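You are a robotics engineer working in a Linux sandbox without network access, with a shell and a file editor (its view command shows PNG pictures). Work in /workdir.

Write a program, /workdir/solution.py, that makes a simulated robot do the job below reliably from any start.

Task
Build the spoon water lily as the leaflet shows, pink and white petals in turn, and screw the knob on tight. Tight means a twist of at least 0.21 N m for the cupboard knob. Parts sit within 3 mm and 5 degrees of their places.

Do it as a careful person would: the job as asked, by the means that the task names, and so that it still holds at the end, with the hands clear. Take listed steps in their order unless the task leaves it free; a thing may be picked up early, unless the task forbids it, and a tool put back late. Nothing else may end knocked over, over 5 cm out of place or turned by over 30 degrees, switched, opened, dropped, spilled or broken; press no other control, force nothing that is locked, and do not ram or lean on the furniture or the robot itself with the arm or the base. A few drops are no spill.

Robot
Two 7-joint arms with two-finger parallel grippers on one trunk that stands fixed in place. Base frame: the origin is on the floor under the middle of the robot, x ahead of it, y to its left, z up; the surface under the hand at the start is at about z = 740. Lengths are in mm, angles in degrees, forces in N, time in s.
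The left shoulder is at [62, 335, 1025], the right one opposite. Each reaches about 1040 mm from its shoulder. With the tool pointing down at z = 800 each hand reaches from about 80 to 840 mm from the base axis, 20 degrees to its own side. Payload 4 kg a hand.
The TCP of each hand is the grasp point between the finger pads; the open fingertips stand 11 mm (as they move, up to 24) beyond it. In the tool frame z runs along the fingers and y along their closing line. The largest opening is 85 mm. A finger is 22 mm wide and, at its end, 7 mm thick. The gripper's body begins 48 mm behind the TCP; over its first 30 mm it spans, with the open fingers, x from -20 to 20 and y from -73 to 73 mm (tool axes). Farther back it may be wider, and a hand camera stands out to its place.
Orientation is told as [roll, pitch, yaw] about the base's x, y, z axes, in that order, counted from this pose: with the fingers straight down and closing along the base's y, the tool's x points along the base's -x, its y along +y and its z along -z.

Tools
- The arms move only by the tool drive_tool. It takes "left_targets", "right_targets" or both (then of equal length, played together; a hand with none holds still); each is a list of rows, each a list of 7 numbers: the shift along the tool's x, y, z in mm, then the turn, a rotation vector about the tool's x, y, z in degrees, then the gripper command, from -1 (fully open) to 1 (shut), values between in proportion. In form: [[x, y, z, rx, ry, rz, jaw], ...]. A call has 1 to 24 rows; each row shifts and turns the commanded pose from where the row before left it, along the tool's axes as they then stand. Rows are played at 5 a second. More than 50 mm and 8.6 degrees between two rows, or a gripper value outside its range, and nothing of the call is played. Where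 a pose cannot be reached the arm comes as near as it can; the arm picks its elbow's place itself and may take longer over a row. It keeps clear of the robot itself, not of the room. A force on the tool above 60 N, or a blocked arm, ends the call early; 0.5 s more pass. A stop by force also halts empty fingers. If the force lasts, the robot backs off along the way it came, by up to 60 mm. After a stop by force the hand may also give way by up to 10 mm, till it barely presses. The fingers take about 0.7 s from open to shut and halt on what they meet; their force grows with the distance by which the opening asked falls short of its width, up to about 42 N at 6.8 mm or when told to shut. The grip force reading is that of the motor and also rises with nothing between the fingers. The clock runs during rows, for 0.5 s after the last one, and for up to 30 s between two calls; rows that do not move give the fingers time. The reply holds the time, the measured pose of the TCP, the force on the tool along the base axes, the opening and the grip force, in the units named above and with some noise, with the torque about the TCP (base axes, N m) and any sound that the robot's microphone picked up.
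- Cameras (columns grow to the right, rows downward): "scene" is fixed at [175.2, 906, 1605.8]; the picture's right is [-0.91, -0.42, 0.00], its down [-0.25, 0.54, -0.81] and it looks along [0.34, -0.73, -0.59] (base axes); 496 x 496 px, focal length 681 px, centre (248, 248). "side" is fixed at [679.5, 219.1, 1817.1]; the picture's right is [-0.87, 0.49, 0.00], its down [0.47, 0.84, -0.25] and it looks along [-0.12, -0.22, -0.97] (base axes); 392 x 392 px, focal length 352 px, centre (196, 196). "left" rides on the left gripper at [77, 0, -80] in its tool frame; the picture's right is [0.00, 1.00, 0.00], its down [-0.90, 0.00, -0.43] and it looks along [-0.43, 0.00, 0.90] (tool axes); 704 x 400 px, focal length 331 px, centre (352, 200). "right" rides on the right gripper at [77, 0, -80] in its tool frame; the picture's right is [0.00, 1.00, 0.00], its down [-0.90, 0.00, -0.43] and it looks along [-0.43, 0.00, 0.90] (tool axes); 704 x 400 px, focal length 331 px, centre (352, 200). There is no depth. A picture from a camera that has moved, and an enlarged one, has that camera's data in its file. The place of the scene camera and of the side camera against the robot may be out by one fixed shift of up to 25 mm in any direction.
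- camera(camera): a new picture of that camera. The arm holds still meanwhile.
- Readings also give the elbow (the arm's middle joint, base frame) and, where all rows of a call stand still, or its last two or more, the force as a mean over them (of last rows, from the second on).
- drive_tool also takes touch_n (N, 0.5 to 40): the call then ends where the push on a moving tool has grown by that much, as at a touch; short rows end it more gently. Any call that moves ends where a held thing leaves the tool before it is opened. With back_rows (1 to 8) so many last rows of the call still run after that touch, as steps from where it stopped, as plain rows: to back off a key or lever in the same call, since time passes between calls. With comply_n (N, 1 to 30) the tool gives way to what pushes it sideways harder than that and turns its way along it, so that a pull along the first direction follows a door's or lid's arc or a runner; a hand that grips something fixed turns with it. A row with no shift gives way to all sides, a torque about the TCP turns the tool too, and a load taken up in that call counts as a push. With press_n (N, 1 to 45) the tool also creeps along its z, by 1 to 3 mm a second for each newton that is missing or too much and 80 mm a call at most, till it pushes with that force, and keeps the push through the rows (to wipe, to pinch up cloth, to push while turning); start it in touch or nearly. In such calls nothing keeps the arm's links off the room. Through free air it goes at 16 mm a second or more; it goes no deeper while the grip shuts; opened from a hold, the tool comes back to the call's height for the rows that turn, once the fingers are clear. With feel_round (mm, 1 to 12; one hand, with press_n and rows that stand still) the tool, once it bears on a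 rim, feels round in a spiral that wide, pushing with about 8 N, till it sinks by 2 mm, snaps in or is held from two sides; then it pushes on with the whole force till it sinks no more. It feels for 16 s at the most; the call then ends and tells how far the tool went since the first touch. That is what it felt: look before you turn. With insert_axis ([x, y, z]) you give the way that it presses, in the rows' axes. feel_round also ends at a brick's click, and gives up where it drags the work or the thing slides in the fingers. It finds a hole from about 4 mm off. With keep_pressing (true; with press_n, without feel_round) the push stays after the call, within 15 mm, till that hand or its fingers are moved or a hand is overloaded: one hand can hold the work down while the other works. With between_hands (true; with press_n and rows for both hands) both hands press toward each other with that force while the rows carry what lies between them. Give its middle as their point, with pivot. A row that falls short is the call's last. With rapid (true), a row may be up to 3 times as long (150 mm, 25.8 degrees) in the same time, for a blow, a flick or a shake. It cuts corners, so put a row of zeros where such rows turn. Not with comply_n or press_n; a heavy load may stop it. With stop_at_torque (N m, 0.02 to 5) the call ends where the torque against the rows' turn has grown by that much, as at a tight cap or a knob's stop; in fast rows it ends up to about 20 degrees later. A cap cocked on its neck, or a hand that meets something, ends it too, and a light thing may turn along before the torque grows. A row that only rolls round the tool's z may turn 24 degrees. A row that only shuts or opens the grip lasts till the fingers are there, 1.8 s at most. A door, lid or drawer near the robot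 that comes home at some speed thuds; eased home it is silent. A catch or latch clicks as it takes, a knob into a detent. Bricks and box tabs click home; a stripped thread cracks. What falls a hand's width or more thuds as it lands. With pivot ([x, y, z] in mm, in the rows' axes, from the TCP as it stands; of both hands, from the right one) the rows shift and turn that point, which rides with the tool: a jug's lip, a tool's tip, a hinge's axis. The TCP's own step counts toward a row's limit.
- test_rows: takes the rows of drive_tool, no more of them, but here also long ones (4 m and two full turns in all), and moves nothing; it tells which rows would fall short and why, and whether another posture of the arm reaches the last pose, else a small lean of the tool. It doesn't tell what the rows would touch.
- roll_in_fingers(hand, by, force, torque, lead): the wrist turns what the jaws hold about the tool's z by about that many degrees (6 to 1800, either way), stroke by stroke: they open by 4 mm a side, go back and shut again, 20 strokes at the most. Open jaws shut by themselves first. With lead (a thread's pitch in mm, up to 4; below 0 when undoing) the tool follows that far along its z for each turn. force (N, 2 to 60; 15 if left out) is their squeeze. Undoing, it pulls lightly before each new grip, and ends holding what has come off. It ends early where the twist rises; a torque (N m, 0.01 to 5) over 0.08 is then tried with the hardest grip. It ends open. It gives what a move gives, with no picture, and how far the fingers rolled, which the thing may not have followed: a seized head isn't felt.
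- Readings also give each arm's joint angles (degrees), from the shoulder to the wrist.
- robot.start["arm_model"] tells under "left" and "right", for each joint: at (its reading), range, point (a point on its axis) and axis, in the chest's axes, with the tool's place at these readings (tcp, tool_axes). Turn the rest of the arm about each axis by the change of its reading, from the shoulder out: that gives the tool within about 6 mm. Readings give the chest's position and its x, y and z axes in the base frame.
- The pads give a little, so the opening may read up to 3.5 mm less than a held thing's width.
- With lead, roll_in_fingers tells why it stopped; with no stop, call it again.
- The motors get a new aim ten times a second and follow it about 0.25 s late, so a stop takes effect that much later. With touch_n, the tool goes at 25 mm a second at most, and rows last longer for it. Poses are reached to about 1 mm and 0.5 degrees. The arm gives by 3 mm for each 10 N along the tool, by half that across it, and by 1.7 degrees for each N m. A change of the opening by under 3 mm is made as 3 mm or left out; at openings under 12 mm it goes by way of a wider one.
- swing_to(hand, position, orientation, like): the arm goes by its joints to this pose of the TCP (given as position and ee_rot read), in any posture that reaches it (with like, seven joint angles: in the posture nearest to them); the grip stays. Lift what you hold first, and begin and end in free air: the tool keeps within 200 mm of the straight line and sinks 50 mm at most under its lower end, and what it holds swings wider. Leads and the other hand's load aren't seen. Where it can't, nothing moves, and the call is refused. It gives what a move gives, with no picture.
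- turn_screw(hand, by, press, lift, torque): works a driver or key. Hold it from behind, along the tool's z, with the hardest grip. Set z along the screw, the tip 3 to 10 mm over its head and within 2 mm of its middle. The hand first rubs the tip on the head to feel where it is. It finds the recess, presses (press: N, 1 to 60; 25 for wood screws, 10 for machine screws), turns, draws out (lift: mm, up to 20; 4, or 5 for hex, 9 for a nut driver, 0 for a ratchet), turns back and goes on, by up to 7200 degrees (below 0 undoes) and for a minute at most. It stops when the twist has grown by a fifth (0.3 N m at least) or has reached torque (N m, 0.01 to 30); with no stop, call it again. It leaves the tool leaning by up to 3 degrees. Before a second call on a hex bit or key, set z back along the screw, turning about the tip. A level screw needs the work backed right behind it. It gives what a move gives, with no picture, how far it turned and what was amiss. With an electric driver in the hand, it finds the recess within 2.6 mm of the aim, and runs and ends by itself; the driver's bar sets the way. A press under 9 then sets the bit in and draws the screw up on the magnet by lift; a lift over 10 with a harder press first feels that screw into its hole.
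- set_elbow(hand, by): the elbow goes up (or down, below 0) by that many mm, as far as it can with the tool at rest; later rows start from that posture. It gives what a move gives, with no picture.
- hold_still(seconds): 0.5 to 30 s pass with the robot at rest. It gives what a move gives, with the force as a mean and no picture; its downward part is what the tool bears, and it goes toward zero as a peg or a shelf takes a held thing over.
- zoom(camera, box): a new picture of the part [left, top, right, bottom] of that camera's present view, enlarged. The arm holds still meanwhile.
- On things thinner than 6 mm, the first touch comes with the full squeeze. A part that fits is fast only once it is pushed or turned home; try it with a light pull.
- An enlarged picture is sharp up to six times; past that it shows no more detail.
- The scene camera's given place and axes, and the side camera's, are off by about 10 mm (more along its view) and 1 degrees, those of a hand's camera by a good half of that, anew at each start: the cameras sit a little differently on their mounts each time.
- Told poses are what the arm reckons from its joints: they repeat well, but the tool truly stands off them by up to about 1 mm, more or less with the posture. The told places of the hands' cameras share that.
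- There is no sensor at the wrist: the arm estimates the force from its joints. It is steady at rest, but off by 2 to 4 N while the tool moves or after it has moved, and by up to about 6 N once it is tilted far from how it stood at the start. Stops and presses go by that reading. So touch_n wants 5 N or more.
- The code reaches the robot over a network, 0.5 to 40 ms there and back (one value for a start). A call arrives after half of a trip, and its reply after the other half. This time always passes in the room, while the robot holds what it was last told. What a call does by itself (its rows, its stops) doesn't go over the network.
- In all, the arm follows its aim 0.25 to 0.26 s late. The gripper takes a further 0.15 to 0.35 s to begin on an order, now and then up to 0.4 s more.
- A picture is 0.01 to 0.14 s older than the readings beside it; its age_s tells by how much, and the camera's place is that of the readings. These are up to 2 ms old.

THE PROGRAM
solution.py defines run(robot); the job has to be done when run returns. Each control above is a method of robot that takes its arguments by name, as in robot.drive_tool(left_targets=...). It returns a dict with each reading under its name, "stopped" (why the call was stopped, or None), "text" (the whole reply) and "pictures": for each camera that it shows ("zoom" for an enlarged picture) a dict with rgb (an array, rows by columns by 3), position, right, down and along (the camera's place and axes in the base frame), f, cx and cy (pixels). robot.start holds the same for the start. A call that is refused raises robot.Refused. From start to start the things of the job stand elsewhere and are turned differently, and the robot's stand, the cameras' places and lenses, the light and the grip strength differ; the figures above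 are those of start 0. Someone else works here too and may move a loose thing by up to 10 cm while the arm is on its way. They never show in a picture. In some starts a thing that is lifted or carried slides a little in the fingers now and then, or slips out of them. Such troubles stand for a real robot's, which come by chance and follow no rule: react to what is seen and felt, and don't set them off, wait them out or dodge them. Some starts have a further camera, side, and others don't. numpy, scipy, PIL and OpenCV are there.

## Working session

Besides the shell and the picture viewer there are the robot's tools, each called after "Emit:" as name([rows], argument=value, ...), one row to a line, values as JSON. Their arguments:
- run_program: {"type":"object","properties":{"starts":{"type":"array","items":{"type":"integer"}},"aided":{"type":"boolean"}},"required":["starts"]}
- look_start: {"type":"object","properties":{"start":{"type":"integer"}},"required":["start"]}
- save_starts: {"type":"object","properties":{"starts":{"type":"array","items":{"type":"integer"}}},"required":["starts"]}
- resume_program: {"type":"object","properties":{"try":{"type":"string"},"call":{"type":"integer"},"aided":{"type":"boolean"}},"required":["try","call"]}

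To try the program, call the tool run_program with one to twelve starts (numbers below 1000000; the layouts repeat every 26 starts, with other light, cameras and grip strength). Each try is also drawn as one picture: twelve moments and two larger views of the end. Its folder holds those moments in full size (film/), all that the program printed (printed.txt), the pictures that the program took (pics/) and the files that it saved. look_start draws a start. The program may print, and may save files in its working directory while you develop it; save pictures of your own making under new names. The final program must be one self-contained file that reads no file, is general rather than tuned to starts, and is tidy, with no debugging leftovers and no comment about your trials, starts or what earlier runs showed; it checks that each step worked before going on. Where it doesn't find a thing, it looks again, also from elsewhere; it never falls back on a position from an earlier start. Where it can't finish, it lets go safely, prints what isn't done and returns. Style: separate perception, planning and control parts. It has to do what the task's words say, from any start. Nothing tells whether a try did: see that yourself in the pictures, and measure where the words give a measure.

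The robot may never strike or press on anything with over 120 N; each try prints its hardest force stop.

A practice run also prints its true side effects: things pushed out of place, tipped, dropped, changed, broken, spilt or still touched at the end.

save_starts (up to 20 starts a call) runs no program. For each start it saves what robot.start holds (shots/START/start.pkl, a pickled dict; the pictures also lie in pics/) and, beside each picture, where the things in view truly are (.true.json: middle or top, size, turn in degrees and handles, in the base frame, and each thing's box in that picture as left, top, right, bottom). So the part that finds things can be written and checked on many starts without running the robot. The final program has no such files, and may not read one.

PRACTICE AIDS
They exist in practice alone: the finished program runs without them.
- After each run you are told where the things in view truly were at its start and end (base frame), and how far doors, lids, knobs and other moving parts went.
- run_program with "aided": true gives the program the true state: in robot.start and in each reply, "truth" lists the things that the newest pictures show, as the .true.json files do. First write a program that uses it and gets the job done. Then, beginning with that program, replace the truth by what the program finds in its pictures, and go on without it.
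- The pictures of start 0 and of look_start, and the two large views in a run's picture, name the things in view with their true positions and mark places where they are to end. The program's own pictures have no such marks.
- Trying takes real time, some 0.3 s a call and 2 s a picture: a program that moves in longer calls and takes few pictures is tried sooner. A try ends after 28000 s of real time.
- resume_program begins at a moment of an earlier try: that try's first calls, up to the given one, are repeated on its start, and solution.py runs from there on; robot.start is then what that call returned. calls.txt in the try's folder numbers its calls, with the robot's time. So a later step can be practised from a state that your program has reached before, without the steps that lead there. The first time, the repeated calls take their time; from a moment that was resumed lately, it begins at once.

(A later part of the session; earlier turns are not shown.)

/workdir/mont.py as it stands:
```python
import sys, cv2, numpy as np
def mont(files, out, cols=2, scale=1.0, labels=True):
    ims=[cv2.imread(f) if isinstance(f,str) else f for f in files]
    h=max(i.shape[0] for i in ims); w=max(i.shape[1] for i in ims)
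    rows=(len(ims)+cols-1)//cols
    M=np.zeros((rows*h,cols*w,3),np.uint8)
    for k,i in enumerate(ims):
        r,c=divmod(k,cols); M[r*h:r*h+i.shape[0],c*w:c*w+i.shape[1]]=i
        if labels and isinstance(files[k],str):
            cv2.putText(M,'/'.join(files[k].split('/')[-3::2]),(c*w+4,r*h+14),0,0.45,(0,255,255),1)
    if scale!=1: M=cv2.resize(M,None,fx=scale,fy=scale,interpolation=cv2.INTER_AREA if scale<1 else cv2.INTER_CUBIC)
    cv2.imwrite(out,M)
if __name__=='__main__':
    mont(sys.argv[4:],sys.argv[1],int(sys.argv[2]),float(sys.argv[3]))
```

Emit:
run_program(starts=[140,141,142,143,144,145,146,147,148,149,150,151])

```text
start 140: the program ran to its end; ended at 1769 s after 1186 calls; force stops 0; side effects: none; picture: runs/051_start140/film.png
truly, at the start (base frame, mm): lily stand middle [443.0, 15.0, 795.0], turned 157.0 degrees; tart tin middle [514.0, -272.0, 748.0], turned -93.0 degrees; large hub middle [536.0, -389.0, 756.0], turned -91.0 degrees; soup spoon middle [457.0, 303.0, 743.0], turned -4.0 degrees; soup spoon middle [712.0, 198.0, 743.0], turned 30.0 degrees; soup spoon middle [413.0, 195.0, 743.0], turned -167.0 degrees; soup spoon middle [594.0, -77.0, 743.0], turned -53.0 degrees; soup spoon middle [794.0, 366.0, 743.0], turned -146.0 degrees; soup spoon middle [545.0, 182.0, 743.0], turned 177.0 degrees; soup spoon middle [688.0, -2.0, 743.0], turned 104.0 degrees; soup spoon middle [600.0, 22.0, 743.0], turned 132.0 degrees; small hub middle [666.0, -455.0, 761.0], turned -153.0 degrees; teaspoon middle [693.0, -178.0, 742.0], turned 100.0 degrees; teaspoon middle [387.0, -413.0, 742.0], turned 180.0 degrees; teaspoon middle [830.0, -481.0, 742.0], turned 47.0 degrees; teaspoon middle [425.0, -109.0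, 742.0], turned -40.0 degrees
truly, at the end (base frame, mm): lily stand middle [443.0, 15.0, 795.0], turned 157.0 degrees; tart tin middle [443.0, 14.0, 770.0], turned -79.0 degrees; large hub middle [443.0, 15.0, 780.0], turned 74.0 degrees; soup spoon middle [425.0, -52.0, 787.0], turned -106.0 degrees; soup spoon middle [477.0, -45.0, 787.0], turned -61.0 degrees; soup spoon middle [510.0, -3.0, 787.0], turned -16.0 degrees; soup spoon middle [410.0, 76.0, 787.0], turned 119.0 degrees; soup spoon middle [377.0, 34.0, 787.0], turned 164.0 degrees; soup spoon middle [383.0, -19.0, 787.0], turned -151.0 degrees; soup spoon middle [463.0, 82.0, 787.0], turned 74.0 degrees; soup spoon middle [504.0, 49.0, 787.0], turned 29.0 degrees; small hub middle [443.0, 15.0, 818.0], turned -14.0 degrees; teaspoon middle [408.0, -20.0, 817.0], turned -134.0 degrees; teaspoon middle [395.0, 27.0, 817.0], turned 166.0 degrees; teaspoon middle [429.0, 62.0, 817.0], turned 106.0 degrees; teaspoon middle [456.0, -32.0, 817.0], turned -74.0 degrees
[116] Trying again: the tin is no longer where it was.
[553] Trying again: there is less room round the pink spoon than it seemed.
[1184] The lily is built, and its knob is tightened with about 0.39 N m.

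start 141: the program ran to its end; ended at 3564 s after 2328 calls; force stops 0; side effects: none; picture: runs/051_start141/film.png
truly, at the start (base frame, mm): lily stand middle [746.0, 124.0, 795.0], turned 2.0 degrees; tart tin middle [600.0, -129.0, 748.0], turned 9.0 degrees; large hub middle [416.0, -201.0, 756.0], turned 19.0 degrees; soup spoon middle [510.0, 283.0, 743.0], turned -90.0 degrees; soup spoon middle [648.0, 141.0, 743.0], turned -89.0 degrees; soup spoon middle [546.0, 50.0, 743.0], turned 123.0 degrees; soup spoon middle [522.0, 392.0, 743.0], turned 129.0 degrees; soup spoon middle [779.0, 574.0, 743.0], turned -131.0 degrees; soup spoon middle [530.0, 160.0, 743.0], turned 176.0 degrees; soup spoon middle [588.0, 480.0, 743.0], turned 56.0 degrees; soup spoon middle [732.0, 235.0, 767.0], turned 0.0 degrees; small hub middle [852.0, -400.0, 761.0], turned 164.0 degrees; teaspoon middle [639.0, -307.0, 742.0], turned -34.0 degrees; teaspoon middle [712.0, -178.0, 760.0], turned -42.0 degrees; teaspoon middle [513.0, -41.0, 742.0], turned 33.0 degrees; teaspoon middle [754.0, 34.0, 742.0], turned -123.0 degrees
truly, at the end (base frame, mm): lily stand middle [725.0, 38.0, 795.0], turned -14.0 degrees; tart tin middle [725.0, 38.0, 770.0], turned 30.0 degrees; large hub middle [726.0, 37.0, 780.0], turned -27.0 degrees; soup spoon middle [664.0, 68.0, 787.0], turned 153.0 degrees; soup spoon middle [792.0, 59.0, 787.0], turned 18.0 degrees; soup spoon middle [788.0, 6.0, 787.0], turned -27.0 degrees; soup spoon middle [660.0, 15.0, 787.0], turned -162.0 degrees; soup spoon middle [694.0, -25.0, 787.0], turned -117.0 degrees; soup spoon middle [748.0, -28.0, 787.0], turned -72.0 degrees; soup spoon middle [757.0, 100.0, 787.0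], turned 63.0 degrees; soup spoon middle [704.0, 104.0, 787.0], turned 108.0 degrees; small hub middle [724.0, 38.0, 818.0], turned 155.0 degrees; teaspoon middle [765.0, 65.0, 817.0], turned 35.0 degrees; teaspoon middle [768.0, 17.0, 817.0], turned -25.0 degrees; teaspoon middle [680.0, 59.0, 817.0], turned 155.0 degrees; teaspoon middle [729.0, -11.0, 819.0], turned -85.0 degrees
[627] Trying again: a swing was stopped: stopped (left hand): the held thing left the tool; the commanded pose is no
[888] Trying again: the pink spoon is not between the fingers as it should be.
[924] Trying again: a swing was stopped: stopped (left hand): the held thing left the tool; the commanded pose is no
[1008] Trying again: the pink spoon is not between the fingers as it should be.
[1292] Trying again: a move was stopped: stopped in row 4 (left hand): the held thing left the tool; the commanded po
[1469] Trying again: the teaspoon is not between the fingers as it should be.
[2291] Trying again: there is less room round the knob than it seemed.
[2324] Stopped: a step keeps failing. Not built in: knob.

start 142: the program ran to its end; ended at 1841 s after 1226 calls; force stops 0; side effects: none; picture: runs/051_start142/film.png
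truly, at the start (base frame, mm): lily stand middle [601.0, -194.0, 795.0], turned -3.0 degrees; tart tin middle [470.0, -384.0, 748.0], turned 10.0 degrees; large hub middle [440.0, -551.0, 756.0], turned 21.0 degrees; soup spoon middle [464.0, 234.0, 743.0], turned 164.0 degrees; soup spoon middle [664.0, -41.0, 743.0], turned -93.0 degrees; soup spoon middle [581.0, 181.0, 761.0], turned 2.0 degrees; soup spoon middle [364.0, 56.0, 743.0], turned -147.0 degrees; soup spoon middle [600.0, 69.0, 763.0], turned 51.0 degrees; soup spoon middle [842.0, 127.0, 743.0], turned 83.0 degrees; soup spoon middle [466.0, -131.0, 743.0], turned 78.0 degrees; soup spoon middle [767.0, 175.0, 743.0], turned 135.0 degrees; small hub middle [616.0, -539.0, 761.0], turned 148.0 degrees; teaspoon middle [761.0, -53.0, 742.0], turned 121.0 degrees; teaspoon middle [668.0, -359.0, 765.0], turned -176.0 degrees; teaspoon middle [672.0, -410.0, 765.0], turned -176.0 degrees; teaspoon middle [470.0, -260.0, 742.0], turned 128.0 degrees
truly, at the end (base frame, mm): lily stand middle [601.0, -193.0, 795.0], turned -6.0 degrees; tart tin middle [602.0, -194.0, 770.0], turned -21.0 degrees; large hub middle [601.0, -194.0, 780.0], turned -9.0 degrees; soup spoon middle [560.0, -138.0, 787.0], turned 126.0 degrees; soup spoon middle [670.0, -205.0, 787.0], turned -9.0 degrees; soup spoon middle [545.0, -235.0, 787.0], turned -144.0 degrees; soup spoon middle [613.0, -125.0, 787.0], turned 81.0 degrees; soup spoon middle [657.0, -153.0, 787.0], turned 36.0 degrees; soup spoon middle [591.0, -263.0, 787.0], turned -99.0 degrees; soup spoon middle [642.0, -250.0, 787.0], turned -54.0 degrees; soup spoon middle [533.0, -184.0, 787.0], turned 171.0 degrees; small hub middle [602.0, -194.0, 818.0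], turned 72.0 degrees; teaspoon middle [634.0, -230.0, 817.0], turned -48.0 degrees; teaspoon middle [616.0, -147.0, 817.0], turned 72.0 degrees; teaspoon middle [586.0, -240.0, 817.0], turned -108.0 degrees; teaspoon middle [569.0, -158.0, 817.0], turned 132.0 degrees
[979] Trying again: the teaspoon is no longer where it was.
[1224] The lily is built, and its knob is tightened with about 0.29 N m.

start 143: the program ran to its end; ended at 3220 s after 2161 calls; force stops 0; side effects: none; picture: runs/051_start143/film.png
truly, at the start (base frame, mm): lily stand middle [643.0, 11.0, 795.0], turned -98.0 degrees; tart tin middle [509.0, -223.0, 748.0], turned -92.0 degrees; large hub middle [603.0, -484.0, 756.0], turned -134.0 degrees; soup spoon middle [570.0, 333.0, 743.0], turned 91.0 degrees; soup spoon middle [759.0, 446.0, 743.0], turned 142.0 degrees; soup spoon middle [793.0, 280.0, 743.0], turned -173.0 degrees; soup spoon middle [481.0, 214.0, 743.0], turned 102.0 degrees; soup spoon middle [379.0, 101.0, 743.0], turned -67.0 degrees; soup spoon middle [502.0, 334.0, 743.0], turned 158.0 degrees; soup spoon middle [649.0, 117.0, 743.0], turned 17.0 degrees; soup spoon middle [750.0, -34.0, 743.0], turned 90.0 degrees; small hub middle [598.0, -369.0, 761.0], turned 56.0 degrees; teaspoon middle [481.0, -28.0, 742.0], turned -137.0 degrees; teaspoon middle [766.0, -389.0, 742.0], turned -73.0 degrees; teaspoon middle [604.0, -71.0, 742.0], turned -89.0 degrees; teaspoon middle [547.0, 70.0, 742.0], turned -119.0 degrees
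truly, at the end (base frame, mm): lily stand middle [545.0, 11.0, 795.0], turned -102.0 degrees; tart tin middle [545.0, 10.0, 770.0], turned -82.0 degrees; large hub middle [545.0, 11.0, 780.0], turned -94.0 degrees; soup spoon middle [476.0, 15.0, 787.0], turned 176.0 degrees; soup spoon middle [597.0, 56.0, 787.0], turned 41.0 degrees; soup spoon middle [540.0, -59.0, 787.0], turned -94.0 degrees; soup spoon middle [493.0, -36.0, 787.0], turned -139.0 degrees; soup spoon middle [550.0, 80.0, 787.0], turned 86.0 degrees; soup spoon middle [499.0, 63.0, 787.0], turned 131.0 degrees; soup spoon middle [614.0, 6.0, 787.0], turned -4.0 degrees; soup spoon middle [591.0, -41.0, 787.0], turned -49.0 degrees; small hub middle [544.0, 11.0, 818.0], turned -5.0 degrees; teaspoon middle [516.0, -29.0, 817.0], turned -125.0 degrees; teaspoon middle [565.0, -34.0, 817.0], turned -65.0 degrees; teaspoon middle [524.0, 55.0, 817.0], turned 115.0 degrees; teaspoon middle [496.0, 15.0, 817.0], turned 175.0 degrees
[326] Trying again: a swing was stopped: stopped (right hand): the held thing left the tool; the commanded pose is n
[840] Trying again: a move was stopped: stopped in row 3 (left hand): the held thing left the tool; the commanded po
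[953] Trying again: the white spoon is no longer where it was.
[1065] Trying again: there is less room round the white spoon than it seemed.
[1185] Trying again: a move was stopped: stopped in row 3 (left hand): the held thing left the tool; the commanded po
[2159] The lily is built, and its knob is tightened with about 0.32 N m.

start 144: the program ran to its end; ended at 1952 s after 1296 calls; force stops 0; side effects: none; picture: runs/051_start144/film.png
truly, at the start (base frame, mm): lily stand middle [611.0, -191.0, 795.0], turned 129.0 degrees; tart tin middle [515.0, -355.0, 748.0], turned -175.0 degrees; large hub middle [338.0, -235.0, 756.0], turned -53.0 degrees; soup spoon middle [500.0, 185.0, 743.0], turned 162.0 degrees; soup spoon middle [813.0, 307.0, 743.0], turned -180.0 degrees; soup spoon middle [581.0, -50.0, 743.0], turned -173.0 degrees; soup spoon middle [538.0, 112.0, 743.0], turned 26.0 degrees; soup spoon middle [374.0, 3.0, 743.0], turned 59.0 degrees; soup spoon middle [682.0, 155.0, 767.0], turned 0.0 degrees; soup spoon middle [860.0, 138.0, 743.0], turned 152.0 degrees; soup spoon middle [679.0, -10.0, 743.0], turned -160.0 degrees; small hub middle [692.0, -545.0, 761.0], turned 179.0 degrees; teaspoon middle [493.0, -198.0, 742.0], turned 120.0 degrees; teaspoon middle [761.0, -160.0, 742.0], turned -111.0 degrees; teaspoon middle [811.0, -397.0, 742.0], turned -19.0 degrees; teaspoon middle [540.0, -583.0, 742.0], turned 176.0 degrees
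truly, at the end (base frame, mm): lily stand middle [611.0, -191.0, 795.0], turned 129.0 degrees; tart tin middle [612.0, -191.0, 770.0], turned -149.0 degrees; large hub middle [612.0, -191.0, 780.0], turned 151.0 degrees; soup spoon middle [673.0, -224.0, 787.0], turned -29.0 degrees; soup spoon middle [545.0, -210.0, 787.0], turned -164.0 degrees; soup spoon middle [646.0, -130.0, 787.0], turned 61.0 degrees; soup spoon middle [679.0, -172.0, 787.0], turned 16.0 degrees; soup spoon middle [578.0, -251.0, 787.0], turned -119.0 degrees; soup spoon middle [593.0, -124.0, 787.0], turned 106.0 degrees; soup spoon middle [551.0, -156.0, 787.0], turned 151.0 degrees; soup spoon middle [631.0, -257.0, 787.0], turned -74.0 degrees; small hub middle [612.0, -192.0, 818.0], turned 61.0 degrees; teaspoon middle [588.0, -234.0, 817.0], turned -119.0 degrees; teaspoon middle [587.0, -150.0, 817.0], turned 121.0 degrees; teaspoon middle [636.0, -149.0, 817.0], turned 61.0 degrees; teaspoon middle [563.0, -192.0, 817.0], turned -179.0 degrees
[314] Trying again: there is less room round the teaspoon than it seemed.
[992] Trying again: the teaspoon lies otherwise than it seemed.
[1294] The lily is built, and its knob is tightened with about 0.34 N m.

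start 145: the program ran to its end; ended at 1973 s after 1298 calls; force stops 0; side effects: none; picture: runs/051_start145/film.png
truly, at the start (base frame, mm): lily stand middle [390.0, 117.0, 795.0], turned 82.0 degrees; tart tin middle [536.0, -223.0, 748.0], turned -86.0 degrees; large hub middle [837.0, -414.0, 756.0], turned 179.0 degrees; soup spoon middle [519.0, 312.0, 743.0], turned 25.0 degrees; soup spoon middle [753.0, 395.0, 743.0], turned 167.0 degrees; soup spoon middle [693.0, 236.0, 743.0], turned -85.0 degrees; soup spoon middle [638.0, -67.0, 743.0], turned 19.0 degrees; soup spoon middle [687.0, 91.0, 743.0], turned -136.0 degrees; soup spoon middle [540.0, 415.0, 743.0], turned 175.0 degrees; soup spoon middle [785.0, 280.0, 743.0], turned 49.0 degrees; soup spoon middle [414.0, 275.0, 743.0], turned -1.0 degrees; small hub middle [533.0, -379.0, 761.0], turned 139.0 degrees; teaspoon middle [667.0, -411.0, 742.0], turned 120.0 degrees; teaspoon middle [587.0, 35.0, 742.0], turned 160.0 degrees; teaspoon middle [400.0, -337.0, 742.0], turned -70.0 degrees; teaspoon middle [721.0, -129.0, 760.0], turned -164.0 degrees
truly, at the end (base frame, mm): lily stand middle [391.0, 118.0, 795.0], turned 83.0 degrees; tart tin middle [391.0, 118.0, 770.0], turned -90.0 degrees; large hub middle [391.0, 118.0, 780.0], turned 159.0 degrees; soup spoon middle [328.0, 89.0, 787.0], turned -156.0 degrees; soup spoon middle [367.0, 53.0, 787.0], turned -111.0 degrees; soup spoon middle [420.0, 54.0, 787.0], turned -66.0 degrees; soup spoon middle [326.0, 143.0, 787.0], turned 159.0 degrees; soup spoon middle [455.0, 145.0, 787.0], turned 24.0 degrees; soup spoon middle [417.0, 182.0, 787.0], turned 69.0 degrees; soup spoon middle [363.0, 181.0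, 787.0], turned 114.0 degrees; soup spoon middle [456.0, 92.0, 787.0], turned -21.0 degrees; small hub middle [390.0, 118.0, 818.0], turned 62.0 degrees; teaspoon middle [416.0, 77.0, 817.0], turned -58.0 degrees; teaspoon middle [439.0, 120.0, 817.0], turned 2.0 degrees; teaspoon middle [364.0, 159.0, 817.0], turned 122.0 degrees; teaspoon middle [413.0, 161.0, 817.0], turned 62.0 degrees
[1296] The lily is built, and its knob is tightened with about 0.33 N m.

start 146: the program ran to its end; ended at 1816 s after 1179 calls; force stops 0; side effects: none; picture: runs/051_start146/film.png
truly, at the start (base frame, mm): lily stand middle [654.0, -153.0, 795.0], turned 96.0 degrees; tart tin middle [470.0, -207.0, 748.0], turned -179.0 degrees; large hub middle [525.0, -450.0, 756.0], turned -90.0 degrees; soup spoon middle [828.0, 166.0, 743.0], turned 123.0 degrees; soup spoon middle [329.0, 172.0, 743.0], turned 30.0 degrees; soup spoon middle [616.0, 120.0, 760.0], turned -9.0 degrees; soup spoon middle [436.0, -18.0, 743.0], turned -83.0 degrees; soup spoon middle [756.0, 299.0, 743.0], turned 65.0 degrees; soup spoon middle [474.0, 267.0, 743.0], turned -117.0 degrees; soup spoon middle [506.0, -15.0, 743.0], turned -23.0 degrees; soup spoon middle [473.0, 99.0, 743.0], turned 60.0 degrees; small hub middle [427.0, -352.0, 761.0], turned -42.0 degrees; teaspoon middle [615.0, 38.0, 742.0], turned -44.0 degrees; teaspoon middle [507.0, -357.0, 742.0], turned 40.0 degrees; teaspoon middle [663.0, -436.0, 742.0], turned 3.0 degrees; teaspoon middle [691.0, -293.0, 761.0], turned -146.0 degrees
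truly, at the end (base frame, mm): lily stand middle [654.0, -153.0, 795.0], turned 96.0 degrees; tart tin middle [655.0, -154.0, 770.0], turned 180.0 degrees; large hub middle [653.0, -154.0, 780.0], turned -89.0 degrees; soup spoon middle [604.0, -105.0, 787.0], turned 136.0 degrees; soup spoon middle [653.0, -84.0, 787.0], turned 91.0 degrees; soup spoon middle [702.0, -104.0, 787.0], turned 46.0 degrees; soup spoon middle [655.0, -223.0, 787.0], turned -89.0 degrees; soup spoon middle [703.0, -202.0, 787.0], turned -44.0 degrees; soup spoon middle [584.0, -155.0, 787.0], turned -179.0 degrees; soup spoon middle [605.0, -204.0, 787.0], turned -134.0 degrees; soup spoon middle [723.0, -153.0, 787.0], turned 1.0 degrees; small hub middle [653.0, -153.0, 818.0], turned 105.0 degrees; teaspoon middle [688.0, -119.0, 817.0], turned 45.0 degrees; teaspoon middle [701.0, -165.0, 817.0], turned -15.0 degrees; teaspoon middle [619.0, -187.0, 817.0], turned -135.0 degrees; teaspoon middle [606.0, -141.0, 817.0], turned 165.0 degrees
[1176] The lily is built, and its knob is tightened with about 0.32 N m.

start 147: the program ran to its end; ended at 1978 s after 1307 calls; force stops 0; side effects: none; picture: runs/051_start147/film.png
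truly, at the start (base frame, mm): lily stand middle [695.0, 75.0, 795.0], turned -80.0 degrees; tart tin middle [540.0, -249.0, 748.0], turned -96.0 degrees; large hub middle [532.0, -373.0, 756.0], turned -97.0 degrees; soup spoon middle [563.0, 297.0, 743.0], turned 99.0 degrees; soup spoon middle [381.0, 320.0, 743.0], turned -71.0 degrees; soup spoon middle [504.0, 407.0, 743.0], turned 113.0 degrees; soup spoon middle [543.0, -41.0, 743.0], turned -40.0 degrees; soup spoon middle [518.0, 191.0, 743.0], turned 136.0 degrees; soup spoon middle [697.0, 230.0, 743.0], turned -84.0 degrees; soup spoon middle [750.0, 295.0, 743.0], turned 23.0 degrees; soup spoon middle [694.0, 508.0, 743.0], turned -92.0 degrees; small hub middle [415.0, -148.0, 761.0], turned -2.0 degrees; teaspoon middle [561.0, 13.0, 742.0], turned 137.0 degrees; teaspoon middle [650.0, -393.0, 742.0], turned 0.0 degrees; teaspoon middle [658.0, -277.0, 760.0], turned 91.0 degrees; teaspoon middle [672.0, -90.0, 742.0], turned 0.0 degrees
truly, at the end (base frame, mm): lily stand middle [674.0, 87.0, 795.0], turned -79.0 degrees; tart tin middle [674.0, 86.0, 770.0], turned -91.0 degrees; large hub middle [675.0, 87.0, 780.0], turned -167.0 degrees; soup spoon middle [734.0, 50.0, 787.0], turned -32.0 degrees; soup spoon middle [659.0, 154.0, 787.0], turned 103.0 degrees; soup spoon middle [712.0, 146.0, 787.0], turned 58.0 degrees; soup spoon middle [691.0, 19.0, 787.0], turned -77.0 degrees; soup spoon middle [616.0, 123.0, 787.0], turned 148.0 degrees; soup spoon middle [607.0, 71.0, 787.0], turned -167.0 degrees; soup spoon middle [639.0, 27.0, 787.0], turned -122.0 degrees; soup spoon middle [743.0, 103.0, 787.0], turned 13.0 degrees; small hub middle [675.0, 87.0, 818.0], turned 57.0 degrees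; teaspoon middle [723.0, 85.0, 817.0], turned -3.0 degrees; teaspoon middle [697.0, 44.0, 817.0], turned -63.0 degrees; teaspoon middle [648.0, 47.0, 817.0], turned -123.0 degrees; teaspoon middle [653.0, 131.0, 817.0], turned 117.0 degrees
[792] Trying again: the teaspoon can't be reached: the fingers met something.
[1305] The lily is built, and its knob is tightened with about 0.30 N m.

start 148: the program ran to its end; ended at 1942 s after 1270 calls; force stops 0; side effects: none; picture: runs/051_start148/film.png
truly, at the start (base frame, mm): lily stand middle [553.0, 46.0, 795.0], turned 86.0 degrees; tart tin middle [572.0, -273.0, 748.0], turned -93.0 degrees; large hub middle [420.0, -391.0, 756.0], turned -37.0 degrees; soup spoon middle [558.0, 204.0, 743.0], turned 4.0 degrees; soup spoon middle [834.0, 352.0, 743.0], turned -101.0 degrees; soup spoon middle [631.0, 287.0, 767.0], turned 172.0 degrees; soup spoon middle [788.0, -131.0, 743.0], turned 122.0 degrees; soup spoon middle [475.0, 236.0, 743.0], turned 77.0 degrees; soup spoon middle [650.0, 356.0, 763.0], turned 23.0 degrees; soup spoon middle [684.0, 498.0, 743.0], turned -78.0 degrees; soup spoon middle [737.0, 117.0, 743.0], turned -41.0 degrees; small hub middle [601.0, -454.0, 761.0], turned 6.0 degrees; teaspoon middle [710.0, -227.0, 765.0], turned -176.0 degrees; teaspoon middle [539.0, -175.0, 742.0], turned 10.0 degrees; teaspoon middle [675.0, -109.0, 742.0], turned 97.0 degrees; teaspoon middle [810.0, -482.0, 742.0], turned 44.0 degrees
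truly, at the end (base frame, mm): lily stand middle [557.0, 49.0, 795.0], turned 80.0 degrees; tart tin middle [556.0, 48.0, 770.0], turned -114.0 degrees; large hub middle [557.0, 49.0, 780.0], turned -51.0 degrees; soup spoon middle [488.0, 57.0, 787.0], turned 174.0 degrees; soup spoon middle [504.0, 5.0, 787.0], turned -141.0 degrees; soup spoon middle [565.0, 118.0, 787.0], turned 84.0 degrees; soup spoon middle [612.0, 93.0, 787.0], turned 39.0 degrees; soup spoon middle [551.0, -20.0, 787.0], turned -96.0 degrees; soup spoon middle [601.0, -5.0, 787.0], turned -51.0 degrees; soup spoon middle [627.0, 43.0, 787.0], turned -6.0 degrees; soup spoon middle [513.0, 103.0, 787.0], turned 129.0 degrees; small hub middle [556.0, 49.0, 818.0], turned 144.0 degrees; teaspoon middle [551.0, 1.0, 817.0], turned -96.0 degrees; teaspoon middle [595.0, 21.0, 817.0], turned -36.0 degrees; teaspoon middle [511.0, 30.0, 817.0], turned -156.0 degrees; teaspoon middle [600.0, 69.0, 817.0], turned 24.0 degrees
[1268] The lily is built, and its knob is tightened with about 0.29 N m.

start 149: the program ran to its end; ended at 1981 s after 1297 calls; force stops 0; side effects: none; picture: runs/051_start149/film.png
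truly, at the start (base frame, mm): lily stand middle [625.0, 50.0, 795.0], turned -90.0 degrees; tart tin middle [324.0, -217.0, 748.0], turned -149.0 degrees; large hub middle [407.0, -15.0, 756.0], turned 76.0 degrees; soup spoon middle [492.0, 480.0, 743.0], turned 31.0 degrees; soup spoon middle [618.0, 155.0, 743.0], turned -177.0 degrees; soup spoon middle [483.0, 367.0, 743.0], turned -8.0 degrees; soup spoon middle [578.0, 235.0, 767.0], turned -180.0 degrees; soup spoon middle [773.0, 387.0, 743.0], turned -27.0 degrees; soup spoon middle [385.0, 146.0, 743.0], turned 53.0 degrees; soup spoon middle [685.0, 165.0, 743.0], turned 59.0 degrees; soup spoon middle [513.0, -44.0, 743.0], turned 93.0 degrees; small hub middle [498.0, -153.0, 761.0], turned -60.0 degrees; teaspoon middle [717.0, -2.0, 742.0], turned -89.0 degrees; teaspoon middle [640.0, -54.0, 742.0], turned 174.0 degrees; teaspoon middle [585.0, -136.0, 742.0], turned -99.0 degrees; teaspoon middle [484.0, -307.0, 742.0], turned -128.0 degrees
truly, at the end (base frame, mm): lily stand middle [625.0, 50.0, 795.0], turned -90.0 degrees; tart tin middle [625.0, 50.0, 770.0], turned -102.0 degrees; large hub middle [624.0, 51.0, 780.0], turned 166.0 degrees; soup spoon middle [607.0, -17.0, 787.0], turned -104.0 degrees; soup spoon middle [588.0, 110.0, 787.0], turned 121.0 degrees; soup spoon middle [640.0, 118.0, 787.0], turned 76.0 degrees; soup spoon middle [684.0, 86.0, 787.0], turned 31.0 degrees; soup spoon middle [692.0, 34.0, 787.0], turned -14.0 degrees; soup spoon middle [660.0, -9.0, 787.0], turned -59.0 degrees; soup spoon middle [557.0, 67.0, 787.0], turned 166.0 degrees; soup spoon middle [565.0, 15.0, 787.0], turned -149.0 degrees; small hub middle [626.0, 51.0, 818.0], turned 15.0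 degrees; teaspoon middle [639.0, 98.0, 817.0], turned 75.0 degrees; teaspoon middle [660.0, 16.0, 817.0], turned -45.0 degrees; teaspoon middle [578.0, 39.0, 817.0], turned -165.0 degrees; teaspoon middle [612.0, 4.0, 817.0], turned -105.0 degrees
[1294] The lily is built, and its knob is tightened with about 0.31 N m.

start 150: the program ran to its end; ended at 1937 s after 1265 calls; force stops 0; side effects: none; picture: runs/051_start150/film.png
truly, at the start (base frame, mm): lily stand middle [672.0, -33.0, 795.0], turned -114.0 degrees; tart tin middle [566.0, -278.0, 748.0], turned 94.0 degrees; large hub middle [361.0, -374.0, 756.0], turned -57.0 degrees; soup spoon middle [544.0, 417.0, 743.0], turned -28.0 degrees; soup spoon middle [567.0, 261.0, 743.0], turned 86.0 degrees; soup spoon middle [437.0, 280.0, 743.0], turned -149.0 degrees; soup spoon middle [502.0, 139.0, 743.0], turned -122.0 degrees; soup spoon middle [837.0, 316.0, 743.0], turned -156.0 degrees; soup spoon middle [675.0, 461.0, 743.0], turned -103.0 degrees; soup spoon middle [540.0, 2.0, 743.0], turned 161.0 degrees; soup spoon middle [794.0, 205.0, 743.0], turned 24.0 degrees; small hub middle [691.0, -491.0, 761.0], turned -66.0 degrees; teaspoon middle [749.0, 99.0, 742.0], turned 171.0 degrees; teaspoon middle [425.0, -220.0, 742.0], turned 102.0 degrees; teaspoon middle [842.0, -532.0, 742.0], turned 114.0 degrees; teaspoon middle [734.0, -216.0, 760.0], turned -161.0 degrees
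truly, at the end (base frame, mm): lily stand middle [672.0, -32.0, 795.0], turned -115.0 degrees; tart tin middle [673.0, -32.0, 770.0], turned 89.0 degrees; large hub middle [673.0, -32.0, 780.0], turned -24.0 degrees; soup spoon middle [700.0, 32.0, 787.0], turned 66.0 degrees; soup spoon middle [608.0, -57.0, 787.0], turned -159.0 degrees; soup spoon middle [736.0, -60.0, 787.0], turned -24.0 degrees; soup spoon middle [737.0, -7.0, 787.0], turned 21.0 degrees; soup spoon middle [609.0, -4.0, 787.0], turned 156.0 degrees; soup spoon middle [648.0, 33.0, 787.0], turned 111.0 degrees; soup spoon middle [644.0, -95.0, 787.0], turned -114.0 degrees; soup spoon middle [698.0, -97.0, 787.0], turned -69.0 degrees; small hub middle [672.0, -33.0, 818.0], turned 94.0 degrees; teaspoon middle [716.0, -55.0, 817.0], turned -26.0 degrees; teaspoon middle [628.0, -12.0, 817.0], turned 154.0 degrees; teaspoon middle [676.0, -82.0, 817.0], turned -86.0 degrees; teaspoon middle [632.0, -61.0, 817.0], turned -146.0 degrees
[157] Trying again: the large hub is no longer where it was.
[394] Trying again: a move was stopped: stopped in row 4 (right hand): the held thing left the tool; the commanded p
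[1261] The lily is built, and its knob is tightened with about 0.32 N m.

start 151: the program ran to its end; ended at 2251 s after 1519 calls; force stops 0; side effects: none; picture: runs/051_start151/film.png
truly, at the start (base frame, mm): lily stand middle [625.0, -50.0, 795.0], turned -90.0 degrees; tart tin middle [479.0, -286.0, 748.0], turned 61.0 degrees; large hub middle [528.0, -473.0, 756.0], turned 87.0 degrees; soup spoon middle [507.0, 248.0, 743.0], turned -103.0 degrees; soup spoon middle [512.0, 50.0, 743.0], turned -87.0 degrees; soup spoon middle [593.0, 52.0, 743.0], turned 96.0 degrees; soup spoon middle [562.0, -153.0, 743.0], turned -166.0 degrees; soup spoon middle [556.0, 427.0, 743.0], turned 11.0 degrees; soup spoon middle [734.0, 341.0, 756.0], turned 173.0 degrees; soup spoon middle [857.0, 254.0, 743.0], turned -152.0 degrees; soup spoon middle [417.0, 93.0, 743.0], turned -96.0 degrees; small hub middle [627.0, -484.0, 761.0], turned -86.0 degrees; teaspoon middle [723.0, -183.0, 742.0], turned 50.0 degrees; teaspoon middle [608.0, -280.0, 750.0], turned -84.0 degrees; teaspoon middle [597.0, -398.0, 742.0], turned 90.0 degrees; teaspoon middle [665.0, -159.0, 742.0], turned 155.0 degrees
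truly, at the end (base frame, mm): lily stand middle [625.0, -50.0, 795.0], turned -90.0 degrees; tart tin middle [625.0, -50.0, 770.0], turned 65.0 degrees; large hub middle [624.0, -49.0, 780.0], turned 43.0 degrees; soup spoon middle [675.0, -2.0, 787.0], turned 43.0 degrees; soup spoon middle [694.0, -51.0, 787.0], turned -2.0 degrees; soup spoon middle [672.0, -100.0, 787.0], turned -47.0 degrees; soup spoon middle [626.0, 20.0, 787.0], turned 88.0 degrees; soup spoon middle [574.0, -97.0, 787.0], turned -137.0 degrees; soup spoon middle [555.0, -48.0, 787.0], turned 178.0 degrees; soup spoon middle [577.0, 1.0, 787.0], turned 133.0 degrees; soup spoon middle [623.0, -119.0, 787.0], turned -92.0 degrees; small hub middle [625.0, -50.0, 818.0], turned 126.0 degrees; teaspoon middle [674.0, -45.0, 817.0], turned 6.0 degrees; teaspoon middle [646.0, -5.0, 817.0], turned 66.0 degrees; teaspoon middle [605.0, -94.0, 817.0], turned -114.0 degrees; teaspoon middle [577.0, -55.0, 817.0], turned -174.0 degrees
[376] Trying again: there is less room round the teaspoon than it seemed.
[732] Trying again: the white spoon is no longer where it was.
[1044] Trying again: the teaspoon is not between the fingers as it should be.
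[1405] Trying again: the knob has slid in the fingers.
[1515] The lily is built, and its knob is tightened with about 0.30 N m.
```

```bash
cd /workdir; python lg.py -b runs/051_start141 | cut -c1-190 | grep -v 'PRINT' | tail -75
```

```text
== runs/051_start141
     115 173s survey missing [] cpu80
211 l stand (746,125) t0 p-5 l10 DRAG w6 sN c1.3
     245 364s drag pull [-21.65 12.5 0. ] moved {'stand': array([-22.4, 12.1, 0. ])} 
245 l tin (600,-128) t0 p21 l33 sN c0.1 in[-0.4,-0.4,-1.7] ok.55[-0.5,0.2,-1.5|0.4]
285 r large (415,-200) t0 p-0 l0 RELAY w30 sN c0.3 ch.84[0.5,0.4,0.2|0.0,-0.0,7.1]
337 l large (540,-149) t0 p-5 l10 sN c0.6 ch.84[-0.4,1.1,0.1|-0.0,-0.1,8.5] in[0.2,-0.6,-1.0] ok.83[0.5,-0.7,-0.7|0.3]
601 l pink (573,158) t22 p15 l37 s2 c0.8
     626 876s REFUSED swing_to it found no way there; nothing moved from [ 20.6 16.8 -9.1 122.8 89.9 17.8 71.5] [553.3 157.5 962.2] {'position': array([620.45, 216.54, 975. ]), 'orientation'
     627 call swing_to {} stopped: stopped (left hand): the held thing left the tool {'heard': 'thud, thud'} [561.0, 162.3, 965.5] [1.1, 1.6, -0.6] 0.0 [0.11, 0.12, -0.15]
645 l stand (723,136) t0 p-10 l10 DRAG w6 sN c6.2
     679 943s review -pink spoon [688.8 167.9 754.3] yaw164.2 tilt35.0; +pink spoon [694.5 81.8 754.3] yaw120.6 tilt33.7 s0.75
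     679 943s drag pull [ -0. -100. 0.] moved {'stand': array([-21.9, -86.9, 0. ]), 'long rack': array([0., 0., 0.])} cpu6
729 l pink (326,150) t23 p5 l28 s2 c0.4 me.50[0.8,1.1,-0.7|-0.1,0.0,-9.8] T T
     775 call drive_tool {'press_n': 8, 'feel_round': 3} stopped: stopped in row 5 (left hand): it sank and bears again, or is held from two sides {'the left tool went since the first touch'
868 l pink (479,159) t24 p-15 l9 s6 c2.1
     888 1230s LOSE pink spoon [478.9 159.9 742. ] yaw44.7 tilt23.5 opening 18.2
906 l pink (479,159) t24 p-15 l11 s6 c3.1
     924 call swing_to {} stopped: stopped (left hand): the held thing left the tool {'heard': 'thud'} [618.2, 98.1, 911.5] [0.2, 3.7, 0.8] 0.0 [-0.48, 0.11, 0.23]
     940 1285s review +pink spoon [491. -0.6 763.3] yaw-8.4 tilt165.9 s0.83; ~teaspoon d=[-0.02 0.89 -0.07] r=[ 2.3 -4.6 -3.1]
940 r pink (491,-0) t166 p-145 l48 RELAY w10 s6 c6.4
     966 call drive_tool {'touch_n': 10} stopped: stopped in row 5 (right hand): the held thing left the tool {} [399.9, 40.2, 839.4] [-1.2, -5.6, -3.2] 0.0 [0.5, -0.43, 0.74]
987 l pink (322,42) t23 p-15 l8 s6 c2.4
     1008 1391s LOSE pink spoon [321.6 43.6 742.6] yaw-1.4 tilt23.7 opening 18.2
1027 l pink (322,43) t24 p-15 l10 s6 c3.1 T in[-0.4,1.0,-0.7] ok.70[-1.5,0.6,0.2|2.1]
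1069 r small (852,-399) t0 p-17 l20 sN c0.8 ch.83[1.0,-0.7,-0.2|0.2,0.1,7.8] in[0.6,-0.4,-0.6] ok.83[0.1,-0.1,-0.2|0.2]
1212 r teaspoon (543,-280) t28 p-15 l13 RELAY w28 s1 c3.3
1268 l teaspoon (479,-31) t27 p10 l37 s1 c1.1 ch.80[-0.3,-0.2,-0.0|-3.2,0.5,-1.5]
     1292 call drive_tool {} stopped: stopped in row 4 (left hand): the held thing left the tool {'heard': 'thud'} [479.2, -2.6, 895.7] [-1.1, 2.8, 1.1] 0.0 [-0.38, -0.15, 0.0]
1351 r teaspoon (690,-158) t3 p-5 l4 RELAY w28 s5 c4.5
1446 l teaspoon (486,-149) t28 p-15 l13 s4 c8.8
     1469 2009s LOSE teaspoon [ 485.8 -148.5 742.7] yaw0.3 tilt28.5 opening 15.8
1486 r teaspoon (612,-287) t27 p-15 l12 s0 c9.1
1537 r teaspoon (485,-148) t30 p-15 l16 s0 c8.8
1583 r teaspoon (446,0) t28 p-15 l13 s0 c8.8 in[0.2,-0.6,-0.7] ok.81[0.0,-0.4,-0.3|0.9]
1622 l teaspoon (416,-98) t28 p-15 l13 s4 c9.1 T in[-0.2,0.5,1.1] ok.82[0.3,0.6,1.1|0.3]
1710 l knob (526,-287) t0 p31 l40 RELAY w31 sN c2.6
     1764 2411s review +knob [357.7 -6.7 756.1] yaw-67.1 tilt91.3 s0.81
1764 l knob (357,-6) t91 p-40 l51 RELAY w31 sN c2.9
     1813 2509s review +knob [472.7 -13. 756.2] yaw134.1 tilt89.9 s0.81
1813 l knob (472,-13) t90 p-40 l50 RELAY w31 sN c2.8
     1864 2614s review +knob [489.2 121.5 757.1] yaw120.0 tilt91.9 s0.80
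1864 l knob (489,121) t92 p-48 l44 RELAY w31 sN c3.2 cl.38[2.9,-0.7,-1.9|1.4,0.1,1.6] ch.69[4.6,0.4,2.6|-0.8,-22.1,14.5]
     1910 2706s review +knob [470.5 -3.1 756.5] yaw-78.0 tilt92.3 s0.81
1910 l knob (470,-3) t92 p-47 l46 RELAY w31 sN c3.2
     1959 2814s review +knob [490.2 119.5 755.7] yaw137.3 tilt90.0 s0.80
1959 l knob (490,119) t90 p-48 l42 RELAY w31 sN c3.1 cl.44[1.0,-1.0,-1.1|1.1,1.1,7.9] ch.73[-0.6,-1.0,-0.4|-0.2,-2.1,7.6] ch.73[0.1,-0.1,-0.1|0.0,-0.4,3.1]
     2009 2909s review +knob [473.1 -9.3 756.8] yaw-80.8 tilt93.2 s0.80
2009 l knob (473,-9) t93 p-52 l41 RELAY w31 sN c3.2
     2055 3001s review +knob [469.8 -9. 757.1] yaw-86.3 tilt91.9 s0.81
2055 l knob (469,-9) t92 p-40 l52 RELAY w31 sN c2.8
     2102 3089s review +knob [471.2 -11.9 756.7] yaw-84.4 tilt93.1 s0.81
2102 l knob (471,-11) t93 p-40 l53 RELAY w31 sN c2.9
     2147 3175s review +knob [471. -11. 756.4] yaw142.4 tilt90.3 s0.81
2147 l knob (471,-11) t90 p-40 l50 RELAY w31 sN c2.8
     2190 3259s review +knob [467.4 -12.3 749.1] yaw72.6 tilt63.6 s0.80
2190 l knob (467,-12) t64 p-40 l26 RELAY w31 sN c2.5
     2233 3343s review +knob [467.9 -8. 756.1] yaw-73.0 tilt91.5 s0.81
2233 l knob (467,-8) t92 p-40 l52 RELAY w31 sN c2.8
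     2280 3432s review +knob [468.6 -8.1 756. ] yaw-60.2 tilt91.0 s0.80
2280 l knob (468,-8) t91 p-40 l51 RELAY w31 sN c2.8
2292 r knob (469,-6) t89 p-63 l27 RELAY w31 sN c3.3 ch.60[1.3,0.4,-1.3|0.6,-1.8,0.6]
```

```bash
cd /workdir; awk -F'[][ ]' '$2>=1660 && $2<=1870' runs/051_start141/log.txt | cut -c1-210; grep -n "let_go" runs/051_start141/log.txt | tail -9 | cut -c1-120
```

```text
[1661 2241s]    measure_base d=[-0.3  -0.46 -0.02] r=[ 0.  0. -0.] score 0.70 n24 
[1663 2242s]    call drive_tool {'touch_n': 7} stopped: stopped in row 8 (left hand): touch {} [725.8, 18.5, 844.7] [2.2, 3.5, 2.0] 7.9 [-0.37, 0.23, -0.13]
[1663 2245s]    insert slot 4 lean 16 d=[-0.22  0.48  1.13] r=[-0.1  0.  -0. ] F=[2.2, 3.5, 2.0]  
[1666 2248s]    let_go [725.9  18.5 804.4] yaw-85.2 tilt0.1  
[1668 2249s]    confirm d=[0.32 0.55 1.07] r=[0.1 0.3 0. ] score 0.82 n150 
[1668 2249s] TAKE right disc [ 766.6 -286.   741.1] yaw-0.2 tilt0.0 pitch-10 roll-17 w52 lean20 direct slot None cost 0.8
[1684 2278s]    close_in d=[ 0.14 -1.22 -0.28] r=[ 0.1 -0.1 -0.2] score 0.82 n297 
[1691 2286s]    check_hold d=[ 0.05 -0.63  0.5 ] r=[ 0.  -0.5  0.1] score 0.76 n116 
[1691 2286s]    take width 51.2  
[1695 2290s]    measure_base d=[ 1.09 -0.97 -0.21] r=[0.1 0.  0.5] score 0.74 n74 
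[1697 2292s]    check_hold d=[-0.1  -0.13 -0.03] r=[-0.1  0.7 -0.3] score 0.77 n116 
[1701 2295s]    check_hold d=[ 0.12  0.18 -0.1 ] r=[ 0.  -0.5  0.3] score 0.81 n116 
[1705 2300s]    insert slot None lean 20 d=[ 0.47 -0.14 -0.94] r=[-0.1 -0.1  0.1] F=[-1.0, -2.7, 5.1]  
[1708 2304s]    let_go [725.4  37.2 830.1] yaw0.1 tilt0.2  
[1710 2305s]    confirm d=[ 0.23  0.1  -1.09] r=[ 0.4 -0.2 -0.2] score 0.81 n125 
[1710 2305s] TAKE left knob [ 526.7 -287.9  741.1] yaw44.4 tilt0.0 pitch31 roll27 w31 lean40 RELAY slot None cost 2.6
[1726 2363s]    close_in d=[-1.26  1.92 -0.33] r=[ 0.  -0.  -1.3] score 0.81 n132 
[1735 2373s]    check_hold d=[-0.8   0.53 -0.09] r=[-0.3  0.  -0.2] score 0.75 n55 
[1735 2373s]    take width 31.7  
[1742 2392s]    check_hold d=[-0.09 -0.03  0.25] r=[-0.1  0.  -0.1] score 0.75 n55 
[1747 2399s]    let_go [361.6  -8.4 756.3] yaw135.2 tilt89.9  
[1764 2411s]    review +knob [357.7  -6.7 756.1] yaw-67.1 tilt91.3 s0.81
[1764 2411s]    look_over [370.   0. 756.] []  cpu4
[1764 2411s] TAKE left knob [357.7  -6.7 756.1] yaw-67.1 tilt91.3 pitch-40 roll-0 w31 lean51 RELAY slot None cost 2.9
[1777 2466s]    close_in d=[-0.73 -0.23  1.03] r=[-1.  -2.1 -4.8] score 0.73 n247 
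[1787 2478s]    check_hold d=[ 0.36  0.59 -0.4 ] r=[-0.3 -0.4 -1.1] score 0.74 n120 
[1787 2478s]    take width 31.7  
[1792 2490s]    check_hold d=[-0.05 -0.   -0.05] r=[-0.   0.2  0.3] score 0.75 n120 
[1797 2496s]    let_go [471.3  -9.6 756.9] yaw149.0 tilt90.1  
[1813 2509s]    review +knob [472.7 -13.  756.2] yaw134.1 tilt89.9 s0.81
[1813 2509s]    look_over [480.  -1. 757.] []  cpu5
[1813 2509s] TAKE left knob [472.7 -13.  756.2] yaw134.1 tilt89.9 pitch-40 roll-0 w31 lean50 RELAY slot None cost 2.8
[1824 2556s]    close_in d=[-0.12  0.18  1.31] r=[ 0.3 -1.4  5. ] score 0.72 n249 
[1834 2568s]    check_hold d=[-0.22  0.49 -0.14] r=[-0.6  0.   1.7] score 0.74 n111 
[1834 2568s]    take width 31.4  
[1842 2595s]    check_hold d=[ 0.04 -0.12  0.06] r=[-0.3 -0.5 -0.7] score 0.70 n111 
[1847 2602s]    let_go [490.2 119.7 757. ] yaw8.4 tilt90.1  
[1864 2614s]    review +knob [489.2 121.5 757.1] yaw120.0 tilt91.9 s0.80
[1864 2614s]    look_over [482. 111. 757.] []  cpu5
[1864 2614s] TAKE left knob [489.2 121.5 757.1] yaw120.0 tilt91.9 pitch-48 roll0 w31 lean44 RELAY slot None cost 3.2
[1868 2654s]    review ~long rack d=[-3.09 -1.88  0.31] r=[ 0.   0.  -0.1]
385:[1942 2801s]    let_go [489.8 119.5 756.3] yaw141.3 tilt90.0  
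393:[1992 2898s]    let_go [471.8  -8.3 763.1] yaw135.5 tilt90.0  
401:[2039 2988s]    let_go [471.9  -8.6 758.1] yaw-126.4 tilt90.3  
409:[2086 3076s]    let_go [471.3  -9.3 757.1] yaw-58.6 tilt90.0  
417:[2131 3162s]    let_go [471.7  -8.8 757. ] yaw-140.3 tilt90.1  
425:[2174 3245s]    let_go [471.6  -8.7 763.2] yaw-6.3 tilt89.7  
433:[2217 3330s]    let_go [471.1  -8.9 756.6] yaw-25.6 tilt89.9  
441:[2264 3419s]    let_go [471.6  -8.6 756.8] yaw-93.9 tilt90.1  
453:[2324 3558s]    let_go [361.4  -8.6 756.7] yaw77.6 tilt89.9  
```

```bash
cd /workdir; ls runs/051_start141/fit_17* runs/051_start141/fit_18* | tr '\n' ' '; python mont.py v/m.png 3 0.6 $(ls runs/051_start141/fit_17[1-9]* runs/051_start141/fit_18[0-5]* | head -9)
```

```text
runs/051_start141/fit_1701_check_hold.jpg runs/051_start141/fit_1710_confirm.jpg runs/051_start141/fit_1726_close_in.jpg runs/051_start141/fit_1735_check_hold.jpg runs/051_start141/fit_1742_check_hold.jpg runs/051_start141/fit_1777_close_in.jpg runs/051_start141/fit_1787_check_hold.jpg runs/051_start141/fit_1792_check_hold.jpg runs/051_start141/fit_1824_close_in.jpg runs/051_start141/fit_1834_check_hold.jpg runs/051_start141/fit_1842_check_hold.jpg runs/051_start141/fit_1874_close_in.jpg runs/051_start141/fit_1880_check_hold.jpg runs/051_start141/fit_1888_check_hold.jpg 
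```

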